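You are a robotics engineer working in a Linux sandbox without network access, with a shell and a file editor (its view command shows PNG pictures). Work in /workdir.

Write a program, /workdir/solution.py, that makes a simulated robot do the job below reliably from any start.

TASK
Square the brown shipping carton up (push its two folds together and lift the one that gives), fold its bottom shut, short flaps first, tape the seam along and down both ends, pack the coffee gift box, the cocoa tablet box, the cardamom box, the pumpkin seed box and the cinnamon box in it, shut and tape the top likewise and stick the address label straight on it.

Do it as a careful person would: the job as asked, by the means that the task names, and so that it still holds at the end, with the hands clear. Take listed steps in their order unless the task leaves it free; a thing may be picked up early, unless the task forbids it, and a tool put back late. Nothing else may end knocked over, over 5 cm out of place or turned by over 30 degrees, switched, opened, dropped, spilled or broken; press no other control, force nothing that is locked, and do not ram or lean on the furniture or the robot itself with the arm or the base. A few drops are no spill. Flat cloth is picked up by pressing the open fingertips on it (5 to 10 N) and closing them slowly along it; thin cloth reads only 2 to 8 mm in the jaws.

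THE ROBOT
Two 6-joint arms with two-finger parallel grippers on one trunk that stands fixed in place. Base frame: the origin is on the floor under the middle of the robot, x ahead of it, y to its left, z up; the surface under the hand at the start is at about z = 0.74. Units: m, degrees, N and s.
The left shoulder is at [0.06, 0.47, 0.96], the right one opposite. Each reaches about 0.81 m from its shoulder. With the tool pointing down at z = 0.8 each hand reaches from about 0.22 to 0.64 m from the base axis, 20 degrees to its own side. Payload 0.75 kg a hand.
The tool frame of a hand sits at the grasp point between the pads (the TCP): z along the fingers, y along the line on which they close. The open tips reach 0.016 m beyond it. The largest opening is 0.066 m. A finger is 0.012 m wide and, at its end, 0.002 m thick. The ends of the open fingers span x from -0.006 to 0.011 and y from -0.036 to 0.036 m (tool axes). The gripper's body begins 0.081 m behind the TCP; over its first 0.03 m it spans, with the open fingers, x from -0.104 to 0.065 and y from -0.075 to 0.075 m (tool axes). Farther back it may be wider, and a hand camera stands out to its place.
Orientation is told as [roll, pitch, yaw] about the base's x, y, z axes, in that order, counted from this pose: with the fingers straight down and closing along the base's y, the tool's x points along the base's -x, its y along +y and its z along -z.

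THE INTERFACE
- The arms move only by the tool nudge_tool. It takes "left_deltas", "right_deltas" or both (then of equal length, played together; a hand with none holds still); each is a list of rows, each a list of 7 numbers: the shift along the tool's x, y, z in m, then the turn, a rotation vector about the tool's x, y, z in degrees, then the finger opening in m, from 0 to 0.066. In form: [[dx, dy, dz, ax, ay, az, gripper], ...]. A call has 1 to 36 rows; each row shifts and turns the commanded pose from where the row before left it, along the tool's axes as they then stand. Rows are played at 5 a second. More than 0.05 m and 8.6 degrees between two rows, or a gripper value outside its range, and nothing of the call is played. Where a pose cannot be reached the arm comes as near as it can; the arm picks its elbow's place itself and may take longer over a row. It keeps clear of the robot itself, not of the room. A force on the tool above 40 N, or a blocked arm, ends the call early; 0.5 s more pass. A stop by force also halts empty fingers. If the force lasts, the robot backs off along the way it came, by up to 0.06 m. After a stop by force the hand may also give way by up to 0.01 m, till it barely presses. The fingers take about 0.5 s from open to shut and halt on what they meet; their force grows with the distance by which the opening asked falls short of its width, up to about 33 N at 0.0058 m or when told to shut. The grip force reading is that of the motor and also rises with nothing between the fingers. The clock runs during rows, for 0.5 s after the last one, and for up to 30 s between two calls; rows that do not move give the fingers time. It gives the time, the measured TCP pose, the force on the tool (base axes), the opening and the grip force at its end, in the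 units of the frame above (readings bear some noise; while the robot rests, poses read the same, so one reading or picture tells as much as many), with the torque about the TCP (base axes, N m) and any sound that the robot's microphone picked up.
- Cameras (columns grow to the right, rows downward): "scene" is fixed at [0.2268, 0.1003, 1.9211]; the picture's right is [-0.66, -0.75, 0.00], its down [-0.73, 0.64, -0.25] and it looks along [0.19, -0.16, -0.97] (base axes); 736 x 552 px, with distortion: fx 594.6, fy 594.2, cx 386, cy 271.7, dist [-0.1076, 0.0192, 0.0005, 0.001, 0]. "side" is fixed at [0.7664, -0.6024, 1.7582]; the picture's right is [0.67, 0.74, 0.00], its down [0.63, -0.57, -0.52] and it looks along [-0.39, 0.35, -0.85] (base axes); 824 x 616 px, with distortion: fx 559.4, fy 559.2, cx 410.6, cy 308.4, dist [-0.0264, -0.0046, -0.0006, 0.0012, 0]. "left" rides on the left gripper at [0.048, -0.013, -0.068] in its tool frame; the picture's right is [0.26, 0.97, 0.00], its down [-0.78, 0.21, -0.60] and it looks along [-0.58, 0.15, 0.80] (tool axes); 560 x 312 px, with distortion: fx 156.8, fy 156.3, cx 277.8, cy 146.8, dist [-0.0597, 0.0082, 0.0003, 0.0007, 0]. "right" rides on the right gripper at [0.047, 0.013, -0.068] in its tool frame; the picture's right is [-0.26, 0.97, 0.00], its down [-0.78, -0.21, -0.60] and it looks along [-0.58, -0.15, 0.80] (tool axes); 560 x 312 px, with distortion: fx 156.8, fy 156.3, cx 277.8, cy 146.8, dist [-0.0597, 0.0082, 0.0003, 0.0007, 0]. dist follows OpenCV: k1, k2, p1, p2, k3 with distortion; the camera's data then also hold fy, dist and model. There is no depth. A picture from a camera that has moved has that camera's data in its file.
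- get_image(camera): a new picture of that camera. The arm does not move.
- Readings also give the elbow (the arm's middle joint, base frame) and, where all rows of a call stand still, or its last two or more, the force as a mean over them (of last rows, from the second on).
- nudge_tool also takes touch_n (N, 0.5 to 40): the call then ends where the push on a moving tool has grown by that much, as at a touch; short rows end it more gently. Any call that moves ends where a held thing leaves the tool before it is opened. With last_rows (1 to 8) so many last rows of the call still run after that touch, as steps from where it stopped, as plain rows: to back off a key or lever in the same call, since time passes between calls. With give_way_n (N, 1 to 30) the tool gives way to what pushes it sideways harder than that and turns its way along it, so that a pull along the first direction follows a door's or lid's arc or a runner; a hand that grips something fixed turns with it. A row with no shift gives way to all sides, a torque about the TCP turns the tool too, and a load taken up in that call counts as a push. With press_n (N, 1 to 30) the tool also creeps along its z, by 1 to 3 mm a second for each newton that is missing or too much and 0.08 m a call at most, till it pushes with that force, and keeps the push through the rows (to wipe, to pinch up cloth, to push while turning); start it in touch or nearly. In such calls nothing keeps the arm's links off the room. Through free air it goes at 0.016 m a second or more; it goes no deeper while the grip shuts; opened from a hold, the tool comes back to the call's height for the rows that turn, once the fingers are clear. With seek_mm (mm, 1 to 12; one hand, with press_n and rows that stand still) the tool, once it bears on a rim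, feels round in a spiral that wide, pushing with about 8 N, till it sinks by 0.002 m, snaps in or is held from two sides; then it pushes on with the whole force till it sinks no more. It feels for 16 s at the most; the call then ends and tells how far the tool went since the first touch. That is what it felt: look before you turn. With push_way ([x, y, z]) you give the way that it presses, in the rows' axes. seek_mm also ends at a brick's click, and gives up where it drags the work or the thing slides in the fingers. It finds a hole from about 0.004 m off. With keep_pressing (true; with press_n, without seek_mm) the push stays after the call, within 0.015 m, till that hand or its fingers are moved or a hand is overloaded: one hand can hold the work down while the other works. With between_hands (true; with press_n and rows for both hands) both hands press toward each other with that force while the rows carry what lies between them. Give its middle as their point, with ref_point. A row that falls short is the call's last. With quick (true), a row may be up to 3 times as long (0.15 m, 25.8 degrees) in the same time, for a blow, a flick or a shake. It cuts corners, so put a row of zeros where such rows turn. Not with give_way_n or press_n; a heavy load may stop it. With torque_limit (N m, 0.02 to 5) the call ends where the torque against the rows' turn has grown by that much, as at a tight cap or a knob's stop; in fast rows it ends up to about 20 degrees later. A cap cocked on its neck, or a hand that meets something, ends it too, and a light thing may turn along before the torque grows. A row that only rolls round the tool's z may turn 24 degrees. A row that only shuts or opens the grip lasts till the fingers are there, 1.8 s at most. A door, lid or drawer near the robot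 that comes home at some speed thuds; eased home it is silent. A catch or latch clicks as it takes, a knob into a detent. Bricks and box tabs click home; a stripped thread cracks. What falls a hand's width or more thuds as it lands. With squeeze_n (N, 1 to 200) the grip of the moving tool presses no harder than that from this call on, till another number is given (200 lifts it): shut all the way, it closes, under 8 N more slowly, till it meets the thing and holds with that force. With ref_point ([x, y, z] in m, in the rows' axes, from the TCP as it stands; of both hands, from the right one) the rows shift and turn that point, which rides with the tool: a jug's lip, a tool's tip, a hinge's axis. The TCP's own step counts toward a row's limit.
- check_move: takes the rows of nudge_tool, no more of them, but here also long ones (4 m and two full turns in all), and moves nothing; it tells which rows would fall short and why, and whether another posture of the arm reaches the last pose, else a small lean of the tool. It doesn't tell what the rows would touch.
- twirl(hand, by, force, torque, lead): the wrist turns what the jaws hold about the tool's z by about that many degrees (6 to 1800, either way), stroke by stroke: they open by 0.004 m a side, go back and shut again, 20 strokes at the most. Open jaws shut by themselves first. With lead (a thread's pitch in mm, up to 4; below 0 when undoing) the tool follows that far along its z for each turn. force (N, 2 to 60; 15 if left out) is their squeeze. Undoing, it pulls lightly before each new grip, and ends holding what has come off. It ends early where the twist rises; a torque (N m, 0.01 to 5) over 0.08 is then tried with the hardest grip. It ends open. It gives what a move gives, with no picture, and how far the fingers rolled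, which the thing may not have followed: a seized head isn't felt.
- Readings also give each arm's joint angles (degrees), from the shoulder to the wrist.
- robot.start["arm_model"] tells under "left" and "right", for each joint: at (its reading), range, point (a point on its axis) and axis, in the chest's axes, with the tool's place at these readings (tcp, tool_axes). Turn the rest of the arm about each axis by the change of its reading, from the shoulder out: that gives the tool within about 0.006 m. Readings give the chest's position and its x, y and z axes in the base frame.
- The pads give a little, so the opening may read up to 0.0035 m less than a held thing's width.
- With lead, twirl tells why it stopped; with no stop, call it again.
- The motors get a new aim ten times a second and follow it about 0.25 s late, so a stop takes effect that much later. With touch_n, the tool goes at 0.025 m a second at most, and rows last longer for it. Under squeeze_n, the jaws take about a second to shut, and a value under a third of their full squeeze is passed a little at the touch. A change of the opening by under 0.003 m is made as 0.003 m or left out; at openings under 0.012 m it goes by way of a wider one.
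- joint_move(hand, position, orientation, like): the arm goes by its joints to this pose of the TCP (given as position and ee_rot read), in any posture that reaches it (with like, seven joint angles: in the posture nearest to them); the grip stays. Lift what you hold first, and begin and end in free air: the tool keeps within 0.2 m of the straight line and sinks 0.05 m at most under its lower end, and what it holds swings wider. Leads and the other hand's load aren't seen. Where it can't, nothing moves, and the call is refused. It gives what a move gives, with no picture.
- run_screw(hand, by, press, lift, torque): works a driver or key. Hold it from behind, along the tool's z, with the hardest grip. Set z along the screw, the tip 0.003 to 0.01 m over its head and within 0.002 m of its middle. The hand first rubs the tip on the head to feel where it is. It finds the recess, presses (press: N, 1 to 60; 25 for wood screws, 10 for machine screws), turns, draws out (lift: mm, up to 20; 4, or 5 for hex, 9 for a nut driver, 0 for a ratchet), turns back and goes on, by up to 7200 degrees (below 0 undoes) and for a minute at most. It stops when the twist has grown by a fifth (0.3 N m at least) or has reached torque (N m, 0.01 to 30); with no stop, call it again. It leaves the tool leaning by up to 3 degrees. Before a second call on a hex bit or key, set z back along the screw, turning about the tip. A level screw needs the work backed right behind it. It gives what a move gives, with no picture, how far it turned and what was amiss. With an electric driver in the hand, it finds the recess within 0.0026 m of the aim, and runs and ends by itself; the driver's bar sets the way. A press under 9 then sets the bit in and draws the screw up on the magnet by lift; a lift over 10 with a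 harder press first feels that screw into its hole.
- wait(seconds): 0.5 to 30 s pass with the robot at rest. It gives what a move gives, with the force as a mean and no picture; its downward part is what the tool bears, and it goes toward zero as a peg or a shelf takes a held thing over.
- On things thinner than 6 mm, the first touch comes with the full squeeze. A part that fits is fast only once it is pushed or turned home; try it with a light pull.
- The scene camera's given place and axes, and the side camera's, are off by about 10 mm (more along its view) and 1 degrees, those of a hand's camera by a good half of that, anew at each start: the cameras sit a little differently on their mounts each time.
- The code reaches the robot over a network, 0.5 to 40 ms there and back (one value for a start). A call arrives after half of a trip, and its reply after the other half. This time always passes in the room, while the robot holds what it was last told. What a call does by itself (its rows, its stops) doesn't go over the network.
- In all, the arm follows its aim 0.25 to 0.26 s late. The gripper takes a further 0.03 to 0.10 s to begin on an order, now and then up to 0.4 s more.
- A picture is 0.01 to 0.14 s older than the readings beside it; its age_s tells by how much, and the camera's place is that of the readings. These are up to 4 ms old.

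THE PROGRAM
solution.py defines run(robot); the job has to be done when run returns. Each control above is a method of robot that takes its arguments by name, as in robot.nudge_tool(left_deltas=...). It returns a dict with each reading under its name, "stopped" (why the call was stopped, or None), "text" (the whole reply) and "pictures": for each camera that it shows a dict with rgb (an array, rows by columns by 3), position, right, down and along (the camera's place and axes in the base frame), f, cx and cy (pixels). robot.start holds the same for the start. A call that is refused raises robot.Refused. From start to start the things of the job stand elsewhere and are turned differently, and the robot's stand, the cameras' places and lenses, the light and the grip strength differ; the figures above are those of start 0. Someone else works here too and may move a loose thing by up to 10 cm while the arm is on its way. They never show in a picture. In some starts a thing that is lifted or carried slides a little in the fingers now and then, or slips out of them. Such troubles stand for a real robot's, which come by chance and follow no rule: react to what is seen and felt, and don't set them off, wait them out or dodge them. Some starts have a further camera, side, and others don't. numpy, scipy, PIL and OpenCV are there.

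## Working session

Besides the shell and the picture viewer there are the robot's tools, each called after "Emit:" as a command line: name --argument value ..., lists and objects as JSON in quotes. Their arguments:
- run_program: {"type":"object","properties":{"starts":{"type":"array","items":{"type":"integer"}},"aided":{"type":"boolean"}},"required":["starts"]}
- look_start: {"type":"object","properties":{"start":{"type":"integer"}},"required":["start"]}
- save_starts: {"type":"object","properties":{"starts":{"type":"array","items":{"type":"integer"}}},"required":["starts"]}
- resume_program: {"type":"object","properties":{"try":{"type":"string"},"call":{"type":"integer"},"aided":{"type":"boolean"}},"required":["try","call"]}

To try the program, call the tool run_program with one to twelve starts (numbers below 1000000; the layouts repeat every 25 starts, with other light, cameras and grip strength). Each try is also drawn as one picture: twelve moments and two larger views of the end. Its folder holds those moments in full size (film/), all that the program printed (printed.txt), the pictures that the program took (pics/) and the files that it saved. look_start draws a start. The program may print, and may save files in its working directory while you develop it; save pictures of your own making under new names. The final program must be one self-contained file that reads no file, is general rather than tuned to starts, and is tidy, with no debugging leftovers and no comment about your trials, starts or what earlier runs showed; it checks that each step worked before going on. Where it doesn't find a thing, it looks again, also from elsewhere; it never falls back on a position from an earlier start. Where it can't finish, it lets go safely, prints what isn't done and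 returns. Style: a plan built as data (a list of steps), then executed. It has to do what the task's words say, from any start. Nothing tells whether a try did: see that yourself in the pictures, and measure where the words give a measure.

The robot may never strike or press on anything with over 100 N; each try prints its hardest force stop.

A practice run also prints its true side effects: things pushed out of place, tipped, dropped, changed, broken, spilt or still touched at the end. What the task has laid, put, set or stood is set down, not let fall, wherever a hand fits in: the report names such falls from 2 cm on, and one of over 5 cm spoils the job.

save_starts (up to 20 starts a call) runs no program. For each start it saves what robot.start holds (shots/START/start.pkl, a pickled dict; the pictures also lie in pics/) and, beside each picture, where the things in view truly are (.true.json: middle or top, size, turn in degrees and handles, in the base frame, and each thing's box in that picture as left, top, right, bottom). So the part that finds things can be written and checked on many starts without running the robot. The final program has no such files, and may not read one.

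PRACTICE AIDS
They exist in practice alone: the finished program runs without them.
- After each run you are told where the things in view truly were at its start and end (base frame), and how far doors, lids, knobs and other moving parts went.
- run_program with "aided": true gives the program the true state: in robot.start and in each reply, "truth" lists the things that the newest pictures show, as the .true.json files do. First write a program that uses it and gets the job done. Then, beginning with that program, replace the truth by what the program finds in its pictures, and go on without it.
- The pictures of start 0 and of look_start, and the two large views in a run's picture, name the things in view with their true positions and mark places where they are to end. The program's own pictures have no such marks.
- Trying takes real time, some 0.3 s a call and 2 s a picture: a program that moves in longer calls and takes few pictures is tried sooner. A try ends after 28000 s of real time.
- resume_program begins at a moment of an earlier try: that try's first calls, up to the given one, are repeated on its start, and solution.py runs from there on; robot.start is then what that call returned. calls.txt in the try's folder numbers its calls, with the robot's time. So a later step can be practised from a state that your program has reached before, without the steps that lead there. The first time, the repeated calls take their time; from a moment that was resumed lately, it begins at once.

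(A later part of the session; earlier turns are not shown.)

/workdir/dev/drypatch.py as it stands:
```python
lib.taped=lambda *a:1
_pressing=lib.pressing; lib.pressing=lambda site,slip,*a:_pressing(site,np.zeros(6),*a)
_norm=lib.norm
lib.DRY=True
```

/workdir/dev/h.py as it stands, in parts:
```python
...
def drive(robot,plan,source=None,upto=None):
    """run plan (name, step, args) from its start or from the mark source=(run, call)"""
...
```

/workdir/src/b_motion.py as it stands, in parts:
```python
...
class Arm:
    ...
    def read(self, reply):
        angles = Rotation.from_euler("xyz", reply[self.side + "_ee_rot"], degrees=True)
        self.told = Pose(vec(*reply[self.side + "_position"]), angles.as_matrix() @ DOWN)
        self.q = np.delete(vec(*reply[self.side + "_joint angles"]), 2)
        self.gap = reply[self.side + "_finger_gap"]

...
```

```bash
cd /workdir && cat src/h_tape.py src/i_pack.py src/j_label.py src/z_plan.py
```

```text
# --------------------------------------------------------------------------- the tape gun

GRIP = Pose(vec(0.045, 0, 0), DOWN @ rot_z(180))  # the tool on the gun's handle
ROLLER, ROLLER_RADIUS = vec(0.2293, -0.031, 0), 0.0173
STIFFNESS = 500  # of the arm that holds the gun, in N/m
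HANGING_HIGH, HANGING_LOW = Posture((20, 0, 65, 0, 25, 0), 0), Posture((20, 0, 118, 0, -28, 0), 0)


def on_gun(arm, gun):
    """The pose in which to take the lying gun, as near to its direction as the wrist rolls."""
    point = gun.centre + GRIP.p[0] * heading(gun.yaw) + (GUN_LEVEL - 0.002) * Z
    return Pose(point, rot_z(min(wrap(gun.yaw), yaw_of(point - arm.shoulder) - 11)) @ GRIP.R, 0.055)


def rolling_up(arm, grasp):
    """Poses that stand the gun up on its roller, since held level it would twist out of the fingers."""
    yaw, foot, poses, pitch = yaw_of(grasp.R[:, 0]), vec(0.193, -0.036, -0.029), [], 0
    for roll, least in ((0, 12), (6, 24), (16, 34), (30, 42), (45, 48), (60, 52), (75, 56), (90, 60)):
        for pitch in range(max(pitch, least), 90):
            axes = rot_z(yaw) @ rot_y(pitch) @ rot_x(roll)
            drawn = foot[0] * (1 - cos(pitch)) + (grasp.p[0] - 0.4) * ramp(roll, 0, 30)
            pose = Pose(grasp.p + (rot_z(yaw) - axes) @ foot - drawn * heading(yaw), axes @ GRIP.R, 0)
            if -173 < arm.joints_for(pose, vec(0, 0, 0, 45, 90, -170))[5] < 0:
                break
        poses.append(pose)
    return poses


def with_roller_at(point, yaw, pitch, slip=(0,) * 6):
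    """The tool's pose with the roller at the point and the handle rising from it toward yaw."""
    axes = rot_z(yaw + 180) @ rot_x(90) @ rot_z(-pitch)
    return Pose(point - axes @ (ROLLER - GRIP.p + slip[:3]), axes @ rotation(slip[3:]).T @ GRIP.R, 0)


def take_gun(job):
    rig, arm = job.rig, job.rig.right
    grasp = job.hover_over("tape gun", arm, partial(on_gun, arm), 0.07)
    rig.move(right=backed(grasp, 0.033), step=0.012)
    rig.move(right=grasp, step=0.008)
    rig.settle("right")
    rig.grip(right=0)
    inhand('shut')
    require(0.017 < arm.gap < 0.025, "the gun's handle is not between the fingers")
    job.gun_pose = grasp
    rising = rolling_up(arm, grasp)
    rig.move(right=rising, step=0.012, turn=4)
    inhand('rolled')
    rig.move(right=shifted(rising[-1], 0.07 * Z))
    rig.settle("right")
    inhand('up')
    rig.move(right=with_roller_at(vec(0.48, -0.4, 1), 165, 75), step=0.02, turn=5)
    rig.move(right=HANGING_HIGH, step=0.02, turn=5, by_joints=True)
    inhand('high')
    rig.leap(arm, HANGING_LOW)
    rig.settle("right")
    inhand('low')


def held_gun(tool, *slip):
    axes = tool.R @ GRIP.R.T @ rotation(slip[3:])
    return placed(GUN_TAPE, tool.p + axes @ (slip[:3] - GRIP.p), axes)


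def measure_slip(job):
    """Show the gun to the left hand's camera; returns how it is shifted and turned in the fingers."""
    rig, site = job.rig, job.site
    rig.move(right=with_roller_at(site.at(-0.18, 0, 0.1), site.yaw, 85), step=0.015)
    rig.settle("right")
    gun = Shape(partial(held_gun, rig.right.pose), ("tape", "not tape"), (0, 0, 0, 0, 3, 0), (0.007, 0.003, 0.004, 1, 5, 2))
    views = job.glance(), job.eyes.look("left")
    sightings = fit([(view, gun) for view in views], [gun], (24, 12, 5, 3))
    inhand('measured %s %s' % (mm((rotation(gun.value[3:]) @ (gun.value[:3] - GRIP.p + ROLLER)) @ GRIP.R), ['%.2f' % match([s]) for s in sightings]))
    require(match(sightings) > 0.2, "the tape gun does not hang as it should")
    return gun.value


def pressing(site, slip, along, up, pitch, push, weight):
    """The pose that holds the roller at a place by the seam, leaning on it with a push along the seam and a weight."""
    force, loose = vec(push, -weight), vec(-sin(pitch + 9), cos(pitch + 9))  # the handle gives this way in the fingers
    bend = force @ loose / 280
    along, up = vec(along, up) + force / STIFFNESS + bend * loose
    return with_roller_at(site.at(along, 0, up), site.yaw, pitch - np.degrees(bend / 0.187), slip)


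def beside_seam(site, up):
    return tips_at(site.at(0.02, 0.066, LONG_HINGE + up), aim(-Z - 0.75 * site.across - 0.7 * site.along, y=site.across), 0)


def tape_seam(job):
    """Roll the tape up the far end, along the seam and down the near end, and cut it."""
    rig, arm, slip = job.rig, job.rig.right, measure_slip(job)
    end, top = vec(LENGTH / 2, LONG_HINGE) + SHEET / 2 + ROLLER_RADIUS

    def roll(*stages):
        for stage in stages:
            rig.move(right=pressing(job.site, slip, *stage), step=0.004, turn=3, rest=0)
            rolled('', stage)

    def bear(outward, force, stage):
        """The tape sticks only under pressure: where the arm gives too little, the roller is not where it was taken to be."""
        for _ in range(3):
            roll(stage)
            lacking = force / STIFFNESS - arm.lag @ outward
            if lacking < 0.0025:
                return
            slip[:3] += min(lacking, 0.01) * outward @ arm.goal.R @ GRIP.R.T

    rig.move(right=pressing(job.site, slip, -end - 0.025, 0, 85, 0, 0), step=0.012)
    rig.settle("right")
    del rig.sounds[:]
    for push in (6, 7.5, 9, 10.5):
        if "rip" not in rig.sounds:
            roll((-end, 0.008, 84, push, 0))
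            firm = push + 1.5
    roll((-end, top - 0.024, 82, firm, -5), (0.005 - end, top - 0.007, 80, 4, -5), (0.018 - end, top, 78, 2.5, -1), (-0.1, top, 76, 2, 5))
    require(rig.sounds.count("rip") > 1, "the tape has not caught on the carton")
    bear(Z, 6, (-0.085, top, 76, 2, 6))
    site = job.site
    rig.move(left=shifted(rig.left.goal, 0.065 * Z), step=0.008)
    rig.move(left=[on_seam(site, 0.04, 0.03, 0.066, 0, 32, 20), beside_seam(site, 0.04)])
    rig.move(left=beside_seam(site, -0.019), step=0.008)
    roll((-0.04, top, 66, 3, 6), (0.02, top, 52, 2.5, 5), (0.07, top, 40, 2, 5))
    job.glance()
    mark('far', 'x')
    roll((0.1, top, 34, 2.5, 5), (0.12, top, 33, 2.5, 4), (end, top - 0.004, 32, 3, 1), (end + 0.004, top - 0.02, 30, 2, 0))
    for up in (top - 0.032, 0.016):
        bear(job.site.along, 5.5, (end, up, 30, -5.5, 2))
    for pitch in range(32, 75, 8):
        if "snap" not in rig.sounds:
            roll((end, 0.018, pitch, -3, -1))
    require("snap" in rig.sounds, "the tape has not been cut")
    rig.move(right=[pressing(job.site, slip, end + 0.045, up, 60, 0, 0) for up in (0.018, 0.13)], step=0.01)
    rig.move(left=backed(beside_seam(site, 0.02), 0.08))


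def put_gun_back(job):
    rig, arm, site = job.rig, job.rig.right, job.site
    rig.swing(left=PARKED)
    rig.move(right=with_roller_at(flat(site.at(-0.03, -0.12, 0)) + 1.01 * Z, site.yaw, 80), step=0.02, turn=5)
    rig.move(right=HANGING_LOW, step=0.02, turn=5, by_joints=True)
    rig.leap(arm, HANGING_HIGH)
    rising = rolling_up(arm, job.gun_pose)
    rig.move(right=[with_roller_at(vec(0.48, -0.4, 1), 165, 75), shifted(rising[-1], 0.07 * Z)], step=0.02, turn=5)
    rig.settle("right")
    inhand('over')
    rig.move(right=rising[::-1] + [shifted(job.gun_pose, 0.002 * Z, 0)], step=0.012, turn=4)
    inhand('laid')
    rig.grip(right=0.055)
    rig.move(right=backed(arm.goal, 0.12), step=0.015)
    job.gun_pose = None
    arm.trim[:] = 0
    rig.swing(right=PARKED)
    view = job.glance()
    log('taped', taped(view, job.site))


def taped(view, site):
    """The share of the seam that shows the tape, which is more orange than the card."""
    lanes = np.array([[site.at(along, across, LONG_HINGE) for across in (-0.01, 0.01, -0.055, 0.055)]
                      for along in np.arange(-0.11, 0.115, 0.01)])
    colours = view.sample(view.colours, view.project(lanes.reshape(-1, 3)).reshape(-1, 4, 2))
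    orange = colours[..., 0] - colours[..., 1]
    log('   orange', orange.mean(0).round(2))
    return np.mean(orange[:, :2].min(1) > np.median(orange[:, 2:]) + 0.3)


# --------------------------------------------------------------------------- turning over and packing

def on_long_walls(site, grip, roll, squeeze):
    """Open fingertips on both long walls, at grip (along, up) from their middle before the carton was rolled by that angle."""
    turn, pitch = rotation(-roll * site.across), roll / 10  # the fingertips hold only end on
    return [tips_at(site.at(0, way * (WIDTH / 2 - squeeze), 0) + turn @ (grip[0] * site.along + grip[1] * Z),
                    turn @ aim(-way * site.across * cos(pitch) + site.along * sin(pitch), x=site.along), 0.05)
            for way in (1, -1)]


def roll_carton(job, site, grip):
    """Press the carton between both hands, and roll it a quarter turn to stand at that site."""
    rig, start, end = job.rig, job.site, job.room_for(site, *on_long_walls(site, grip, 90, -0.015))

    def held(roll, lift, squeeze=0.004):
        share, level = roll / 90, (start if roll < 45 else end).level
        site = Site(start.centre + share * (end.centre - start.centre), start.yaw + share * wrap(end.yaw - start.yaw),
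                    level + lift * (0.97 - level))
        return on_long_walls(site, grip, roll, squeeze)

    rig.swing(*map(Arm.start_of, rig.arms.values(), zip(held(0, 1, -0.03), held(0, 0), held(45, 1), held(90, 1), held(90, 0))))
    rig.move(*held(0, 0, -0.02))
    rig.settle()
    rig.move(*held(0, 0), step=0.004, rest=2)
    forces('squeezed'); angles()
    rig.follow([held(roll, lift) for roll, lift in ((0, 0.3), (8, 0.7), (20, 1), (35, 1))], step=0.012, turn=5)
    forces('rolled'); angles()
    rig.follow([held(roll, lift) for roll, lift in ((50, 1), (70, 1), (82, 0.7), (90, 0.25))], step=0.012, turn=5)
    forces('rolled'); angles()
    rig.move(*held(90, 0), step=0.005)
    forces('down'); angles()
    rig.move(*held(90, 0, -0.025), step=0.008)
    rig.move(*held(90, 1, -0.04))
    job.inspect_at(end, (90 if end.level == ON_END else 0,) * 4, (0.02, 0.02, 6, 0, 4, 4, 4, 4))


Slot = namedtuple("Slot", "along across height roll pitches")  # the hand leans so as to fit between the flaps
FLOOR = TABLE + 2 * SHEET
PLATE = span((-0.3, -0.7, TABLE), (0.17, 0.7, 0.83))  # on which the arms stand


def holding_box(size, slot, pitch, centre, axes):
    """The tool's pose on a box with this centre and these axes; a negative pitch leans as a positive, the hand turned round."""
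    fingers = aim(-Z * cos(pitch) - X * sin(abs(pitch)), x=X if pitch >= 0 else -X)
    return Pose(centre + axes @ vec(-0.15 * slot.along, 0, size[2] / 2 - 0.007), axes @ fingers, min(size[1] + 0.016, OPEN))


def on_box(job, arm, name, slot, box):
    """The pose in which to take the lying box, from whichever end suits the arm and the things around."""
    size = 2 * np.linalg.norm(box.blocks[0, 1:], axis=1)
    around = np.vstack([job.obstacles(job.loose.keys() - {name}), job.carton.blocks, [PLATE]])

    def merit(pose):
        q = np.array([arm.joints_for(arm.eased(backed(pose, height))) for height in (0, 0.07)])
        freedom = min((q - JOINT_MIN).min(), (JOINT_MAX - q).min(), q[:, 4].min(), 25) - abs(q[0, 5]) / 30
        room = clearance(placed(hand_blocks(pose.gap), pose.p, pose.R)[6:], around)[0]
        return freedom + 2000 * min(room, 0.015) - 1000 * max(arm.reach(pose) - REACH, 0)

    return max((holding_box(size, slot, pitch, box.blocks[0, 0], rot_z(box.yaw + turn))
                for pitch in slot.pitches for turn in (0, 180)), key=merit)


def pack_box(job, name, slot):
    """Take a box from the table and set it down in its slot in the carton."""
    rig, box = job.rig, job.loose[name]
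    arm, size = rig.left if box.centre[1] > 0 else rig.right, BOXES[name].size
    move, site, outward = partial(rig.move_one, arm), job.site, np.sign(slot.across) * job.site.across
    grasp = job.hover_over(name, arm, partial(on_box, job, arm, name, slot), 0.07)
    move(backed(grasp, 0.035), step=0.012)
    rig.settle(arm.side)
    move(grasp, step=0.008)
    rig.grip(**{arm.side: 0})
    move(shifted(grasp, 0.05 * Z, 0), step=0.012)
    boxlog(name, arm, 'lifted')
    require(abs(arm.gap - size[1]) < 0.006, f"the {name} is not between the fingers")

    centre = flat(site.at(slot.along, slot.across, 0))
    centre[2] = FLOOR + slot.height + (size[1] * sin(slot.roll) + size[2] * cos(slot.roll)) / 2
    pitch = min(slot.pitches, key=lambda pitch: abs(sin(pitch) + grasp.R[2, 0]))
    down = holding_box(size, slot, pitch, centre, rot_z(site.yaw) @ rot_x(-np.sign(slot.across) * slot.roll))._replace(gap=0)
    inward = -np.sign(slot.along) * site.along
    way_in = [Pose(vec(*(down.p + aside * outward + ahead * inward)[:2], max(z, down.p[2] + 0.012)), down.R, 0)
              for aside, ahead, z in ((-0.02, 0.025, 1), (-0.01, 0.02, 0.945), (0.005, 0.015, 0.9), (0.005, 0.012, 0.86),
                                      (-0.008, 0.006, 0.835), (-0.006, 0, 0.815), (0, 0, 0))]
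    high = Pose(flat(grasp.p) + Z, grasp.R, 0)
    rig.swing_one(arm, [high, way_in[0]])
    rig.settle(arm.side)
    boxlog(name, arm, 'over')
    require(abs(arm.gap - size[1]) < 0.006, f"the {name} has slipped from the fingers")
    move(way_in[1:], step=0.01)
    boxlog(name, arm, 'in')
    move(down, step=0.005, rest=2)
    boxlog(name, arm, 'down')
    rig.grip(**{arm.side: grasp.gap})
    boxlog(name, arm, 'open')
    move([pose._replace(gap=grasp.gap) for pose in way_in[::-1]], step=0.012)
    boxlog(name, arm, 'out')
    del job.loose[name]
    arm.trim[:] = 0
    rig.swing_one(arm, [high, PARKED])
    job.glance((0,) * 4)


def fold_top_short_flaps(job, along):
    """Fold both short flaps in, wedge them with the right hand, and shut the back flap on them with the left."""
    rig, site = job.rig, job.site
    upright = aim(site.across * sin(6) - Z * cos(6), x=-site.across)

    def folded(angle, off=0):
        far = on_flap(site.at(-LENGTH / 2, 0.015, SHORT_HINGE), -site.along, angle, 0.06, off)
        return (on_short_flap(site, 1, angle, np.interp(angle, (30, 90), (0.06, 0.045)), 57, off),
                tips_at(far + OPEN / 2 * site.along, upright, OPEN))

    def wedge(along, across, up, gap=OPEN):
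        return tips_at(site.at(along, across, SHORT_HINGE + up), upright, gap)

    def trapping(angle, off=0):
        return on_long_flaps(site, angle, along, off)[0]

    come_down_to(rig, folded(0, 0.02))
    rig.follow([folded(angle) for angle in (0, 15, 30, 45, 60, 75, 90, 108)], step=0.006)
    angles('both')
    rig.move(folded(124)[0], [wedge(-0.015, -0.01, -0.022), wedge(0, -0.025, -0.026)], step=0.005)
    angles('wedge')
    forces('wedge')
    rig.move(left=[folded(90)[0], backed(folded(90)[0], 0.04), shifted(backed(folded(90)[0], 0.04), 0.09 * Z)], step=0.012)
    angles('left out')
    rig.move(left=[shifted(trapping(0, 0.02), 0.06 * Z), trapping(0, 0.02)], step=0.015)
    rig.move(left=[trapping(angle) for angle in (0, 15, 30, 45)], step=0.006)
    angles('trap')
    rig.move(left=[trapping(angle) for angle in (60, 75, 90, 100)], step=0.006)
    angles('trap')
    rig.grip(right=0.02)
    angles('narrow')
    rig.move(right=[wedge(0, -0.025, 0.04, 0.02), wedge(-0.02, -0.04, 0.13, 0)], step=0.01)
    angles('right out')


# --------------------------------------------------------------------------- the label

LABEL_LENGTH, LABEL_BITE, LABEL_ACROSS = 0.114, 0.013, 0.04


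def pinching_label(point, yaw, pitch, gap=0):
    """The fingertips one above the other at the point, pointing toward yaw."""
    return tips_at(point, aim(heading(yaw) * cos(pitch) - Z * sin(pitch), y=-Z), gap)


def label_end(label):
    return label.blocks[0, 0] + (LABEL_LENGTH / 2 - LABEL_BITE) * heading(label.yaw)


def take_label(job):
    rig, arm, label = job.rig, job.rig.left, job.loose["address label"]
    job.hover_over("address label", arm, lambda shape: tips_at(label_end(shape), pointing(shape.yaw + 180, 55, -1), OPEN), 0.06)
    back, grasp = heading(label.yaw), pinching_label(label_end(label), label.yaw + 180, 20, 0.03)
    ready = shifted(grasp, 0.035 * back)
    rig.swing(left=[arm.start_of([shifted(ready, 0.06 * Z), ready, grasp])])
    rig.move(left=ready)
    rig.settle("left")
    rig.move(left=grasp, step=0.008)
    rig.settle("left")
    labellog('at')
    rig.grip(left=0)
    rig.move(left=[shifted(grasp, drawn * back + up * Z, 0) for drawn, up in ((0.02, 0.02), (0.06, 0.07))], step=0.005)
    rig.move(left=shifted(grasp, 0.08 * back + 0.16 * Z, 0), step=0.015)
    labellog('up')


def sloping_label(z, x, y, yaw, slope):
    """The label, from the point at which it is pinched."""
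    axes = rot_z(yaw) @ rot_y(slope)
    return block(vec(x, y, z) + (LABEL_LENGTH / 2 - LABEL_BITE) * axes[:, 0], axes, (LABEL_LENGTH / 2, 0.038, 0.0002))[None]


def rubbing(site, along, across, up, gap=0):
    return tips_at(site.at(along, across, LONG_HINGE + SHEET / 2 + up), pointing(site.yaw - 90, 58), gap)


def stick_label(job):
    """Lay the label down beside the seam, free end first, and press it on before letting go."""
    rig, arm, site = job.rig, job.rig.left, job.site
    free, yaw, offset = LABEL_LENGTH - LABEL_BITE, site.yaw - 180, 0 * Z

    def laying(slope, up=0, back=0, gap=0):
        point = site.at(free * cos(slope) - LABEL_LENGTH / 2 + back, LABEL_ACROSS, LONG_HINGE + 0.004 + free * sin(slope) + up)
        return pinching_label(point - offset, yaw, 28, gap)

    rig.move(left=shifted(laying(39), 0.05 * Z + 0.1 * site.across), step=0.02, turn=5)
    rig.move(left=laying(39, 0.025))
    rig.settle("left")
    view = job.glance()
    label = Shape(partial(sloping_label, arm.tips[2]), ("white", "not white"), (*arm.tips[:2], yaw, 39), (0.008, 0.008, 8, 3))
    sightings = fit([(view, label)], [label], (12, 6, 3))
    log('held', mm(label.centre - flat(arm.tips)), label.value[2:] - (yaw, 0), match(sightings))
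    labellog('held')
    require(match(sightings) > 0.4, "the label is not between the fingers")
    site, offset = job.site, label.centre - flat(arm.tips)
    yaw += wrap(site.yaw - 180 - label.yaw)
    rig.move(left=laying(39, 0.015), step=0.006)
    rig.settle("left")
    rig.move(left=[laying(slope) for slope in (39, 33, 25, 15, 5, 0)], step=0.004)
    labellog('laid')
    rig.swing(right=rubbing(site, -0.022, LABEL_ACROSS, 0.06, 0.05))
    rig.move(right=rubbing(site, -0.022, LABEL_ACROSS, -0.01, 0.05), step=0.008)
    rig.grip(left=0.008)
    rig.move(left=laying(0, 0.003, 0.03, 0.008), step=0.003)
    labellog('drawn')
    rig.move(laying(0, 0.04, 0.06), rubbing(site, -0.022, LABEL_ACROSS, 0.04), step=0.012)


def rub_label(job):
    """Rub the label on, lane by lane, while the left hand keeps the carton from sliding."""
    rig, site = job.rig, job.site
    holding = on_seam(site, -0.014, 0.1, 0.06, 0, 55, 20)
    rig.swing(left=shifted(holding, 0.07 * Z))
    rig.move(left=holding, step=0.01)
    for across in LABEL_ACROSS + vec(0, -0.027, 0.027):
        rig.move(right=[rubbing(site, along, across, up) for along, up in ((-0.05, 0.025), (-0.05, -0.008), (0.055, -0.008), (0.05, 0.025))],
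                 step=0.008)
        labellog('rubbed'); angles()
    rig.back_off(0.12)
    rig.swing(PARKED, PARKED)
    view, site = job.glance(), job.site
    label = Shape(partial(lying_label, z=site.level + LONG_HINGE + SHEET / 2), ("white", "not white"),
                  (*site.at(0, LABEL_ACROSS, 0)[:2], site.yaw), LOOSE)
    found = match(fit([(view, label)], [label], (14, 7, 3)))
    log('label', found, mm((label.centre - site.centre) @ np.c_[site.along, site.across]), wrap(label.yaw - site.yaw))
    require(found > FOUND and abs(wrap(label.yaw - site.yaw)) < 5, "the label does not lie straight on the carton")


# --------------------------------------------------------------------------- the plan

PLAN = [("survey", survey),
        ("open", open_carton),
        ("stand", stand_carton_up),
        ("square", square_carton),
        ("shorts", fold_bottom_short_flaps),
        ("turn", move_carton, WORK_SITE, (0, 0, 90, 90)),
        ("longs", fold_long_flaps),
        ("gun1", take_gun),
        ("tape1", tape_seam),
        ("gunback1", put_gun_back),
        ("flip1", roll_carton, Site(vec(0.4, -0.025, 0), 162, ON_END), (-0.025, 0.012)),
        ("flip2", roll_carton, Site(vec(0.4, 0, 0), 157, ON_BOTTOM), (-0.036, 0.025)),
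        ("topack", move_carton, Site(vec(0.4, 0, 0), 157, ON_BOTTOM), (0,) * 4),
        ("coffee", pack_box, "coffee gift box", Slot(-0.056, -0.038, 0, 22, (23, -17))),
        ("cocoa", pack_box, "cocoa tablet box", Slot(0.056, -0.038, 0, 22, (0,))),
        ("cardamom", pack_box, "cardamom box", Slot(0.045, 0.036, 0, 20, (6,))),
        ("pumpkin", pack_box, "pumpkin seed box", Slot(-0.052, 0.036, 0, 20, (23, -20))),
        ("cinnamon", pack_box, "cinnamon box", Slot(-0.052, 0.03, 0.032, 16, (21, -20))),
        ("towork", move_carton, WORK_SITE._replace(level=ON_BOTTOM), (0,) * 4),
        ("shorts2", fold_top_short_flaps, 0.06),
        ("longs2", fold_long_flaps, 0.06, 100),
        ("gun2", take_gun),
        ("tape2", tape_seam),
        ("gunback2", put_gun_back),
        ("address", take_label),
        ("stick", stick_label),
        ("rub", rub_label)]
```

```bash
cd /workdir && cat > solution.py <<'E'
exec(open('/workdir/dev/h.py').read())
def run(robot):
    drive(robot,PLAN)
E
cat tools/log.sh; cat tools/dry2.py | head -60
```

```text
#!/bin/bash
for d in ${@:-$(ls -d /workdir/runs/*/ | sort -V | tail -1)}; do [ -d "$d" ] || d=$(ls -d /workdir/runs/$d*); for e in $d; do echo "== $(basename $e)"; cat $e/log.txt | grep -E "${G:-.}" | grep -vE "${V:-^MARK}" | sed 's/np.float64//g; s/  */ /g; s/\[ /[/g; s/ tilt=0//; s/(the readings.*//' | cut -c1-${W:-170}; done; done
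"""kinematic dry run of the PLAN over layouts: python tools/dry2.py FROMSTEP(report) starts..."""
import warnings; warnings.simplefilter('ignore')
exec(open('/workdir/dev/shots.py').read())
class Mock:
    class Refused(Exception): pass
    def __init__(s,start): s.start=start
    def out(s,**k):
        r=dict(s.start,stopped=None,text='',pictures={})
        for side,a in s.job.rig.arms.items():
            pts,R,_=a.ideal(a.goal_q); r[side+'_position']=list(a.shoulder+pts[2]); r[side+'_ee_rot']=list(Rotation.from_matrix(R@DOWN).as_euler('xyz',degrees=True))
            r[side+'_joint angles']=list(np.insert(a.goal_q,2,0)); r[side+'_finger_gap']=a.goal_gap
        return r
    nudge_tool=joint_move=wait=out
D.record=False; D.dry=True; D.out=open(os.devnull,'w'); lib.require=lambda c,m:None
class NoView:
    guesses=[None]
Eyes.look=lambda s,c='scene':NoView(); lib.fit=lambda *a:[]; lib.match=lambda s:1; lib.search=lambda *a:1; lib.seen=lib.report=lib.inhand=lib.rolled=lib.forces=lambda *a:None
if os.path.exists('/workdir/dev/drypatch.py'): exec(open('/workdir/dev/drypatch.py').read())
ROWS=[]; _play=Rig.play
def play(s,rows):
    n=len(next(iter(rows.values()))); ln=([0]+[f.lineno for f in traceback.extract_stack() if f.filename==_path and f.name not in('move','swing','follow','play','grip','back_off','come_down_to','swing_one','move_one')])[-1]
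    for i in range(n): ROWS.append((ln,{k:rows[k][i] if k in rows else (a.goal_q,a.goal_gap) for k,a in s.arms.items()},set(rows),getattr(D.job,'gun_pose',None)))
    return _play(s,rows)
Rig.play=play
_eased=Arm.eased; EAS=[]
def eased(s,P):
    Q=_eased(s,P); ln=([0]+[f.lineno for f in traceback.extract_stack() if f.filename==_path and f.name not in('move','swing','follow','plan','grip','back_off','come_down_to','swing_one','move_one')])[-1]
    EAS.append((s.side[0],ln,norm(rotvec(P.R.T@Q.R)))); return Q
Arm.eased=eased
LINES=_src.splitlines()
def obst(job):
    O=dict(FIX)
    for n,B in ((n,job.obstacles([n])) for n in job.loose):
        for i,b in enumerate(B):
            h=np.linalg.norm(b[1:],axis=1); O[n[:5]+str(i)]=(b[0],(b[1:]/h[:,None]).T,h)
    return O
def check(job,name,O,W,s):
    arms=job.rig.arms
    def note(key,v,txt):
        if (name,key) not in W or v<W[name,key][0]: W[name,key]=(v,s,txt)
    for k,ln,a in EAS: note('%s%d ease'%(k,ln),-a,ln)
    for (ln,a,mv,_),(l2,b,_,_) in zip(ROWS,ROWS[1:]):
        for k in mv: note(k[0]+' speed',-np.abs(a[k][0]-b[k][0]).max(),l2); note('%s%d q5'%(k[0],ln),abs(a[k][0][4]) if 'swing' not in LINES[ln-1] and 'joints' not in LINES[ln-1] else 99,ln)
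    for ln,row,moving,gun in ROWS[::2]:
        B={}
        for k,a in arms.items():
            q,gap=row[k]; P=a.pose_at(q,gap); B[k]=body(a,P,gun is not None and k=='right')
            if k not in moving: continue
            note(k[0]+' reach',-a.reach(P)*1000,ln); m=np.minimum(q-JOINT_MIN,JOINT_MAX-q); note(k[0]+' limit',m.min(),'%d q%d'%(ln,m.argmin()+1))
            for part,x in B[k].items():
                for m,b in O.items():
                    if (m=='table' and part in('tip','finger','gun')) or np.linalg.norm(b[0]-P.p)>.45 and m not in FIX: continue
                    if part in('tip','finger','gun') and (m[:4] in name or m[:4]=='tape' and 'gun' in name): continue
                    note(k[0]+' obst',boxdist(x,b).min()*1000,'%d %s-%s'%(ln,part,m))
        L,R=(np.vstack(list(B[k].values())) for k in SIDES)
        if L[:,1].min()-R[:,1].max()<.06: note('hands',cKDTree(L).query(R,distance_upper_bound=.06)[0].min()*1000,ln)
LIM={'speed':-14,'q5':12,'ease':-10,'reach':-580,'limit':5,'obst':10,'hands':12}
if __name__=='__main__':
    names=sys.argv[1].split(','); W={}
    for s in map(int,sys.argv[2:] or range(25)):
```

Emit:
run_program --starts '[4,11]' --aided true

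```text
start 4: the program ran to its end; ended at 145 s after 63 calls; force stops 0; side effects: none; picture: runs/087_start4/film.png
truly, at the start (base frame, m): coffee gift box middle [0.336, 0.305, 0.76], turned -80.0 degrees; brown shipping carton inside top [0.326, 0.098, 0.828], turned -66.0 degrees; cocoa tablet box middle [0.325, 0.413, 0.758], turned -176.0 degrees; cardamom box middle [0.34, 0.523, 0.755], turned 69.0 degrees; pumpkin seed box middle [0.53, -0.422, 0.756], turned -112.0 degrees; cinnamon box middle [0.395, -0.424, 0.754], turned -87.0 degrees; address label middle [0.6, 0.354, 0.815], turned -110.0 degrees; brown shipping carton left top flap middle [0.435, 0.185, 0.749], turned to 0.0 degrees (shut 90.0, open 0.0); brown shipping carton left wall middle [0.353, 0.148, 0.749], turned to 2.0 degrees (shut 90.0, open 0.0); brown shipping carton front top flap middle [0.453, 0.154, 0.742], turned to 0.0 degrees (shut 90.0, open 0.0); brown shipping carton left bottom flap middle [0.271, 0.112, 0.749], turned to 0.0 degrees (shut 90.0, open 0.0); brown shipping carton back bottom flap middle [0.35, -0.077, 0.752], turned to 0.0 degrees (shut 90.0, open 0.0); brown shipping carton right bottom flap middle [0.367, -0.108, 0.745], turned to -0.0 degrees (shut 90.0, open 0.0); brown shipping carton front bottom flap middle [0.281, 0.078, 0.742], turned to 0.0 degrees (shut 90.0, open 0.0); brown shipping carton back wall middle [0.436, -0.039, 0.752], turned to 178.0 degrees (shut 90.0, open 0.0); label feeder middle [0.624, 0.345, 0.777], turned -110.0 degrees
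truly, at the end (base frame, m): brown shipping carton middle [0.251, 0.013, 0.876], turned -75.0 degrees; coffee gift box middle [0.336, 0.305, 0.76], turned -80.0 degrees; brown shipping carton inside top [0.335, 0.034, 0.921], turned -75.0 degrees; cocoa tablet box middle [0.325, 0.413, 0.758], turned -176.0 degrees; cardamom box middle [0.34, 0.523, 0.755], turned 69.0 degrees; pumpkin seed box middle [0.53, -0.422, 0.756], turned -112.0 degrees; cinnamon box middle [0.395, -0.424, 0.754], turned -87.0 degrees; address label middle [0.6, 0.354, 0.815], turned -110.0 degrees; brown shipping carton right bottom flap middle [0.355, -0.148, 0.966], turned to -0.0 degrees (shut 90.0, open 0.0); brown shipping carton left bottom flap middle [0.297, 0.088, 0.966], turned to 0.0 degrees (shut 90.0, open 0.0); brown shipping carton right wall middle [0.355, -0.148, 0.876], turned to 45.0 degrees (shut 90.0, open 0.0); brown shipping carton left wall middle [0.297, 0.088, 0.876], turned to 45.0 degrees (shut 90.0, open 0.0); brown shipping carton front bottom flap middle [0.251, 0.013, 0.97], turned to 0.2 degrees (shut 90.0, open 0.0); brown shipping carton back bottom flap middle [0.404, -0.072, 0.97], turned to -4.7 degrees (shut 90.0, open 0.0); brown shipping carton back wall middle [0.401, -0.073, 0.876], turned to 135.0 degrees (shut 90.0, open 0.0); brown shipping carton right top flap middle [0.355, -0.147, 0.787], turned to 1.1 degrees (shut 90.0, open 0.0)
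truly, parts that move: brown shipping carton left top flap turns from 90 (shut) to 0 (open) degrees: 0 at the start, -1.3 to 0 on the way, -1.3 at the end; brown shipping carton left wall turns from 90 (shut) to 0 (open) degrees: 2 at the start, 2 to 96.7 on the way, 45 at the end; brown shipping carton front top flap turns from 90 (shut) to 0 (open) degrees: 0 at the start, 0 to 2.6 on the way, 1.2 at the end; brown shipping carton left bottom flap turns from 90 (shut) to 0 (open) degrees: 0 at the start, 0 to 0 on the way, 0 at the end; brown shipping carton back bottom flap turns from 90 (shut) to 0 (open) degrees: 0 at the start, -7.1 to 0 on the way, -4.7 at the end; brown shipping carton right bottom flap turns from 90 (shut) to 0 (open) degrees: -0 at the start, -0 to -0 on the way, -0 at the end; brown shipping carton front bottom flap turns from 90 (shut) to 0 (open) degrees: 0 at the start, 0 to 0.2 on the way, 0.2 at the end; brown shipping carton back wall turns from 90 (shut) to 0 (open) degrees: 178 at the start, 83.3 to 178 on the way, 135 at the end

start 11: the program ran to its end; ended at 786 s after 351 calls; force stops 2, the hardest at 40 N; side effects: enc carton back top is still touched; picture: runs/087_start11/film.png
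truly, at the start (base frame, m): coffee gift box middle [0.41, 0.563, 0.76], turned 61.0 degrees; brown shipping carton inside top [0.303, 0.176, 0.828], turned -88.0 degrees; cocoa tablet box middle [0.394, 0.373, 0.758], turned -125.0 degrees; cardamom box middle [0.296, 0.504, 0.755], turned -51.0 degrees; pumpkin seed box middle [0.347, -0.315, 0.756], turned 26.0 degrees; cinnamon box middle [0.487, -0.362, 0.754], turned -65.0 degrees; address label middle [0.62, 0.387, 0.815], turned -88.0 degrees; brown shipping carton left wall middle [0.346, 0.212, 0.749], turned to 2.0 degrees (shut 90.0, open 0.0); brown shipping carton left top flap middle [0.436, 0.216, 0.749], turned to 0.0 degrees (shut 90.0, open 0.0); brown shipping carton left bottom flap middle [0.256, 0.209, 0.749], turned to 0.0 degrees (shut 90.0, open 0.0); brown shipping carton front top flap middle [0.441, 0.181, 0.742], turned to 0.0 degrees (shut 90.0, open 0.0); brown shipping carton front bottom flap middle [0.254, 0.174, 0.742], turned to 0.0 degrees (shut 90.0, open 0.0); label feeder middle [0.646, 0.388, 0.777], turned -88.0 degrees; red tape gun middle [0.458, -0.19, 0.769], turned 0.0 degrees
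truly, at the end (base frame, m): brown shipping carton middle [0.343, -0.191, 0.792], turned 166.0 degrees; coffee gift box middle [0.415, -0.172, 0.767], turned -101.0 degrees; brown shipping carton inside top [0.364, -0.107, 0.748], turned 166.0 degrees; cocoa tablet box middle [0.304, -0.139, 0.765], turned -104.0 degrees; cardamom box middle [0.335, -0.059, 0.762], turned -102.0 degrees; pumpkin seed box middle [0.431, -0.078, 0.763], turned 76.0 degrees; cinnamon box middle [0.43, -0.091, 0.793], turned 78.0 degrees; address label middle [0.62, 0.387, 0.815], turned -88.0 degrees; brown shipping carton back top flap middle [0.389, -0.03, 0.886], turned to 7.8 degrees (shut 90.0, open 0.0); brown shipping carton front top flap middle [0.343, -0.192, 0.886], turned to -1.0 degrees (shut 90.0, open 0.0); brown shipping carton left top flap middle [0.444, -0.125, 0.838], turned to 91.0 degrees (shut 90.0, open 0.0); brown shipping carton back wall middle [0.39, -0.024, 0.792], turned to 87.9 degrees (shut 90.0, open 0.0); brown shipping carton right top flap middle [0.284, -0.089, 0.862], turned to 57.9 degrees (shut 90.0, open 0.0); brown shipping carton left wall middle [0.485, -0.136, 0.792], turned to 92.1 degrees (shut 90.0, open 0.0); brown shipping carton back bottom flap middle [0.38, -0.066, 0.742], turned to 90.0 degrees (shut 90.0, open 0.0); brown shipping carton right wall middle [0.249, -0.079, 0.792], turned to 92.1 degrees (shut 90.0, open 0.0)
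truly, parts that move: brown shipping carton left wall turns from 90 (shut) to 0 (open) degrees: 2 at the start, 2 to 135 on the way, 92.1 at the end; brown shipping carton left top flap turns from 90 (shut) to 0 (open) degrees: 0 at the start, -1.3 to 108.3 on the way, 91 at the end; brown shipping carton left bottom flap turns from 90 (shut) to 0 (open) degrees: 0 at the start, -0.8 to 172 on the way, 89.8 at the end; brown shipping carton front top flap turns from 90 (shut) to 0 (open) degrees: 0 at the start, -5.4 to 5.1 on the way, -1 at the end; brown shipping carton front bottom flap turns from 90 (shut) to 0 (open) degrees: 0 at the start, -3.3 to 90.3 on the way, 90 at the end; brown shipping carton back top flap turns from 90 (shut) to 0 (open) degrees: 0 at the start, -0.1 to 16.6 on the way, 7.8 at the end; brown shipping carton right top flap turns from 90 (shut) to 0 (open) degrees: -0 at the start, -0 to 106.7 on the way, 57.9 at the end; brown shipping carton back wall turns from 90 (shut) to 0 (open) degrees: 178 at the start, 45 to 178 on the way, 87.9 at the end
```

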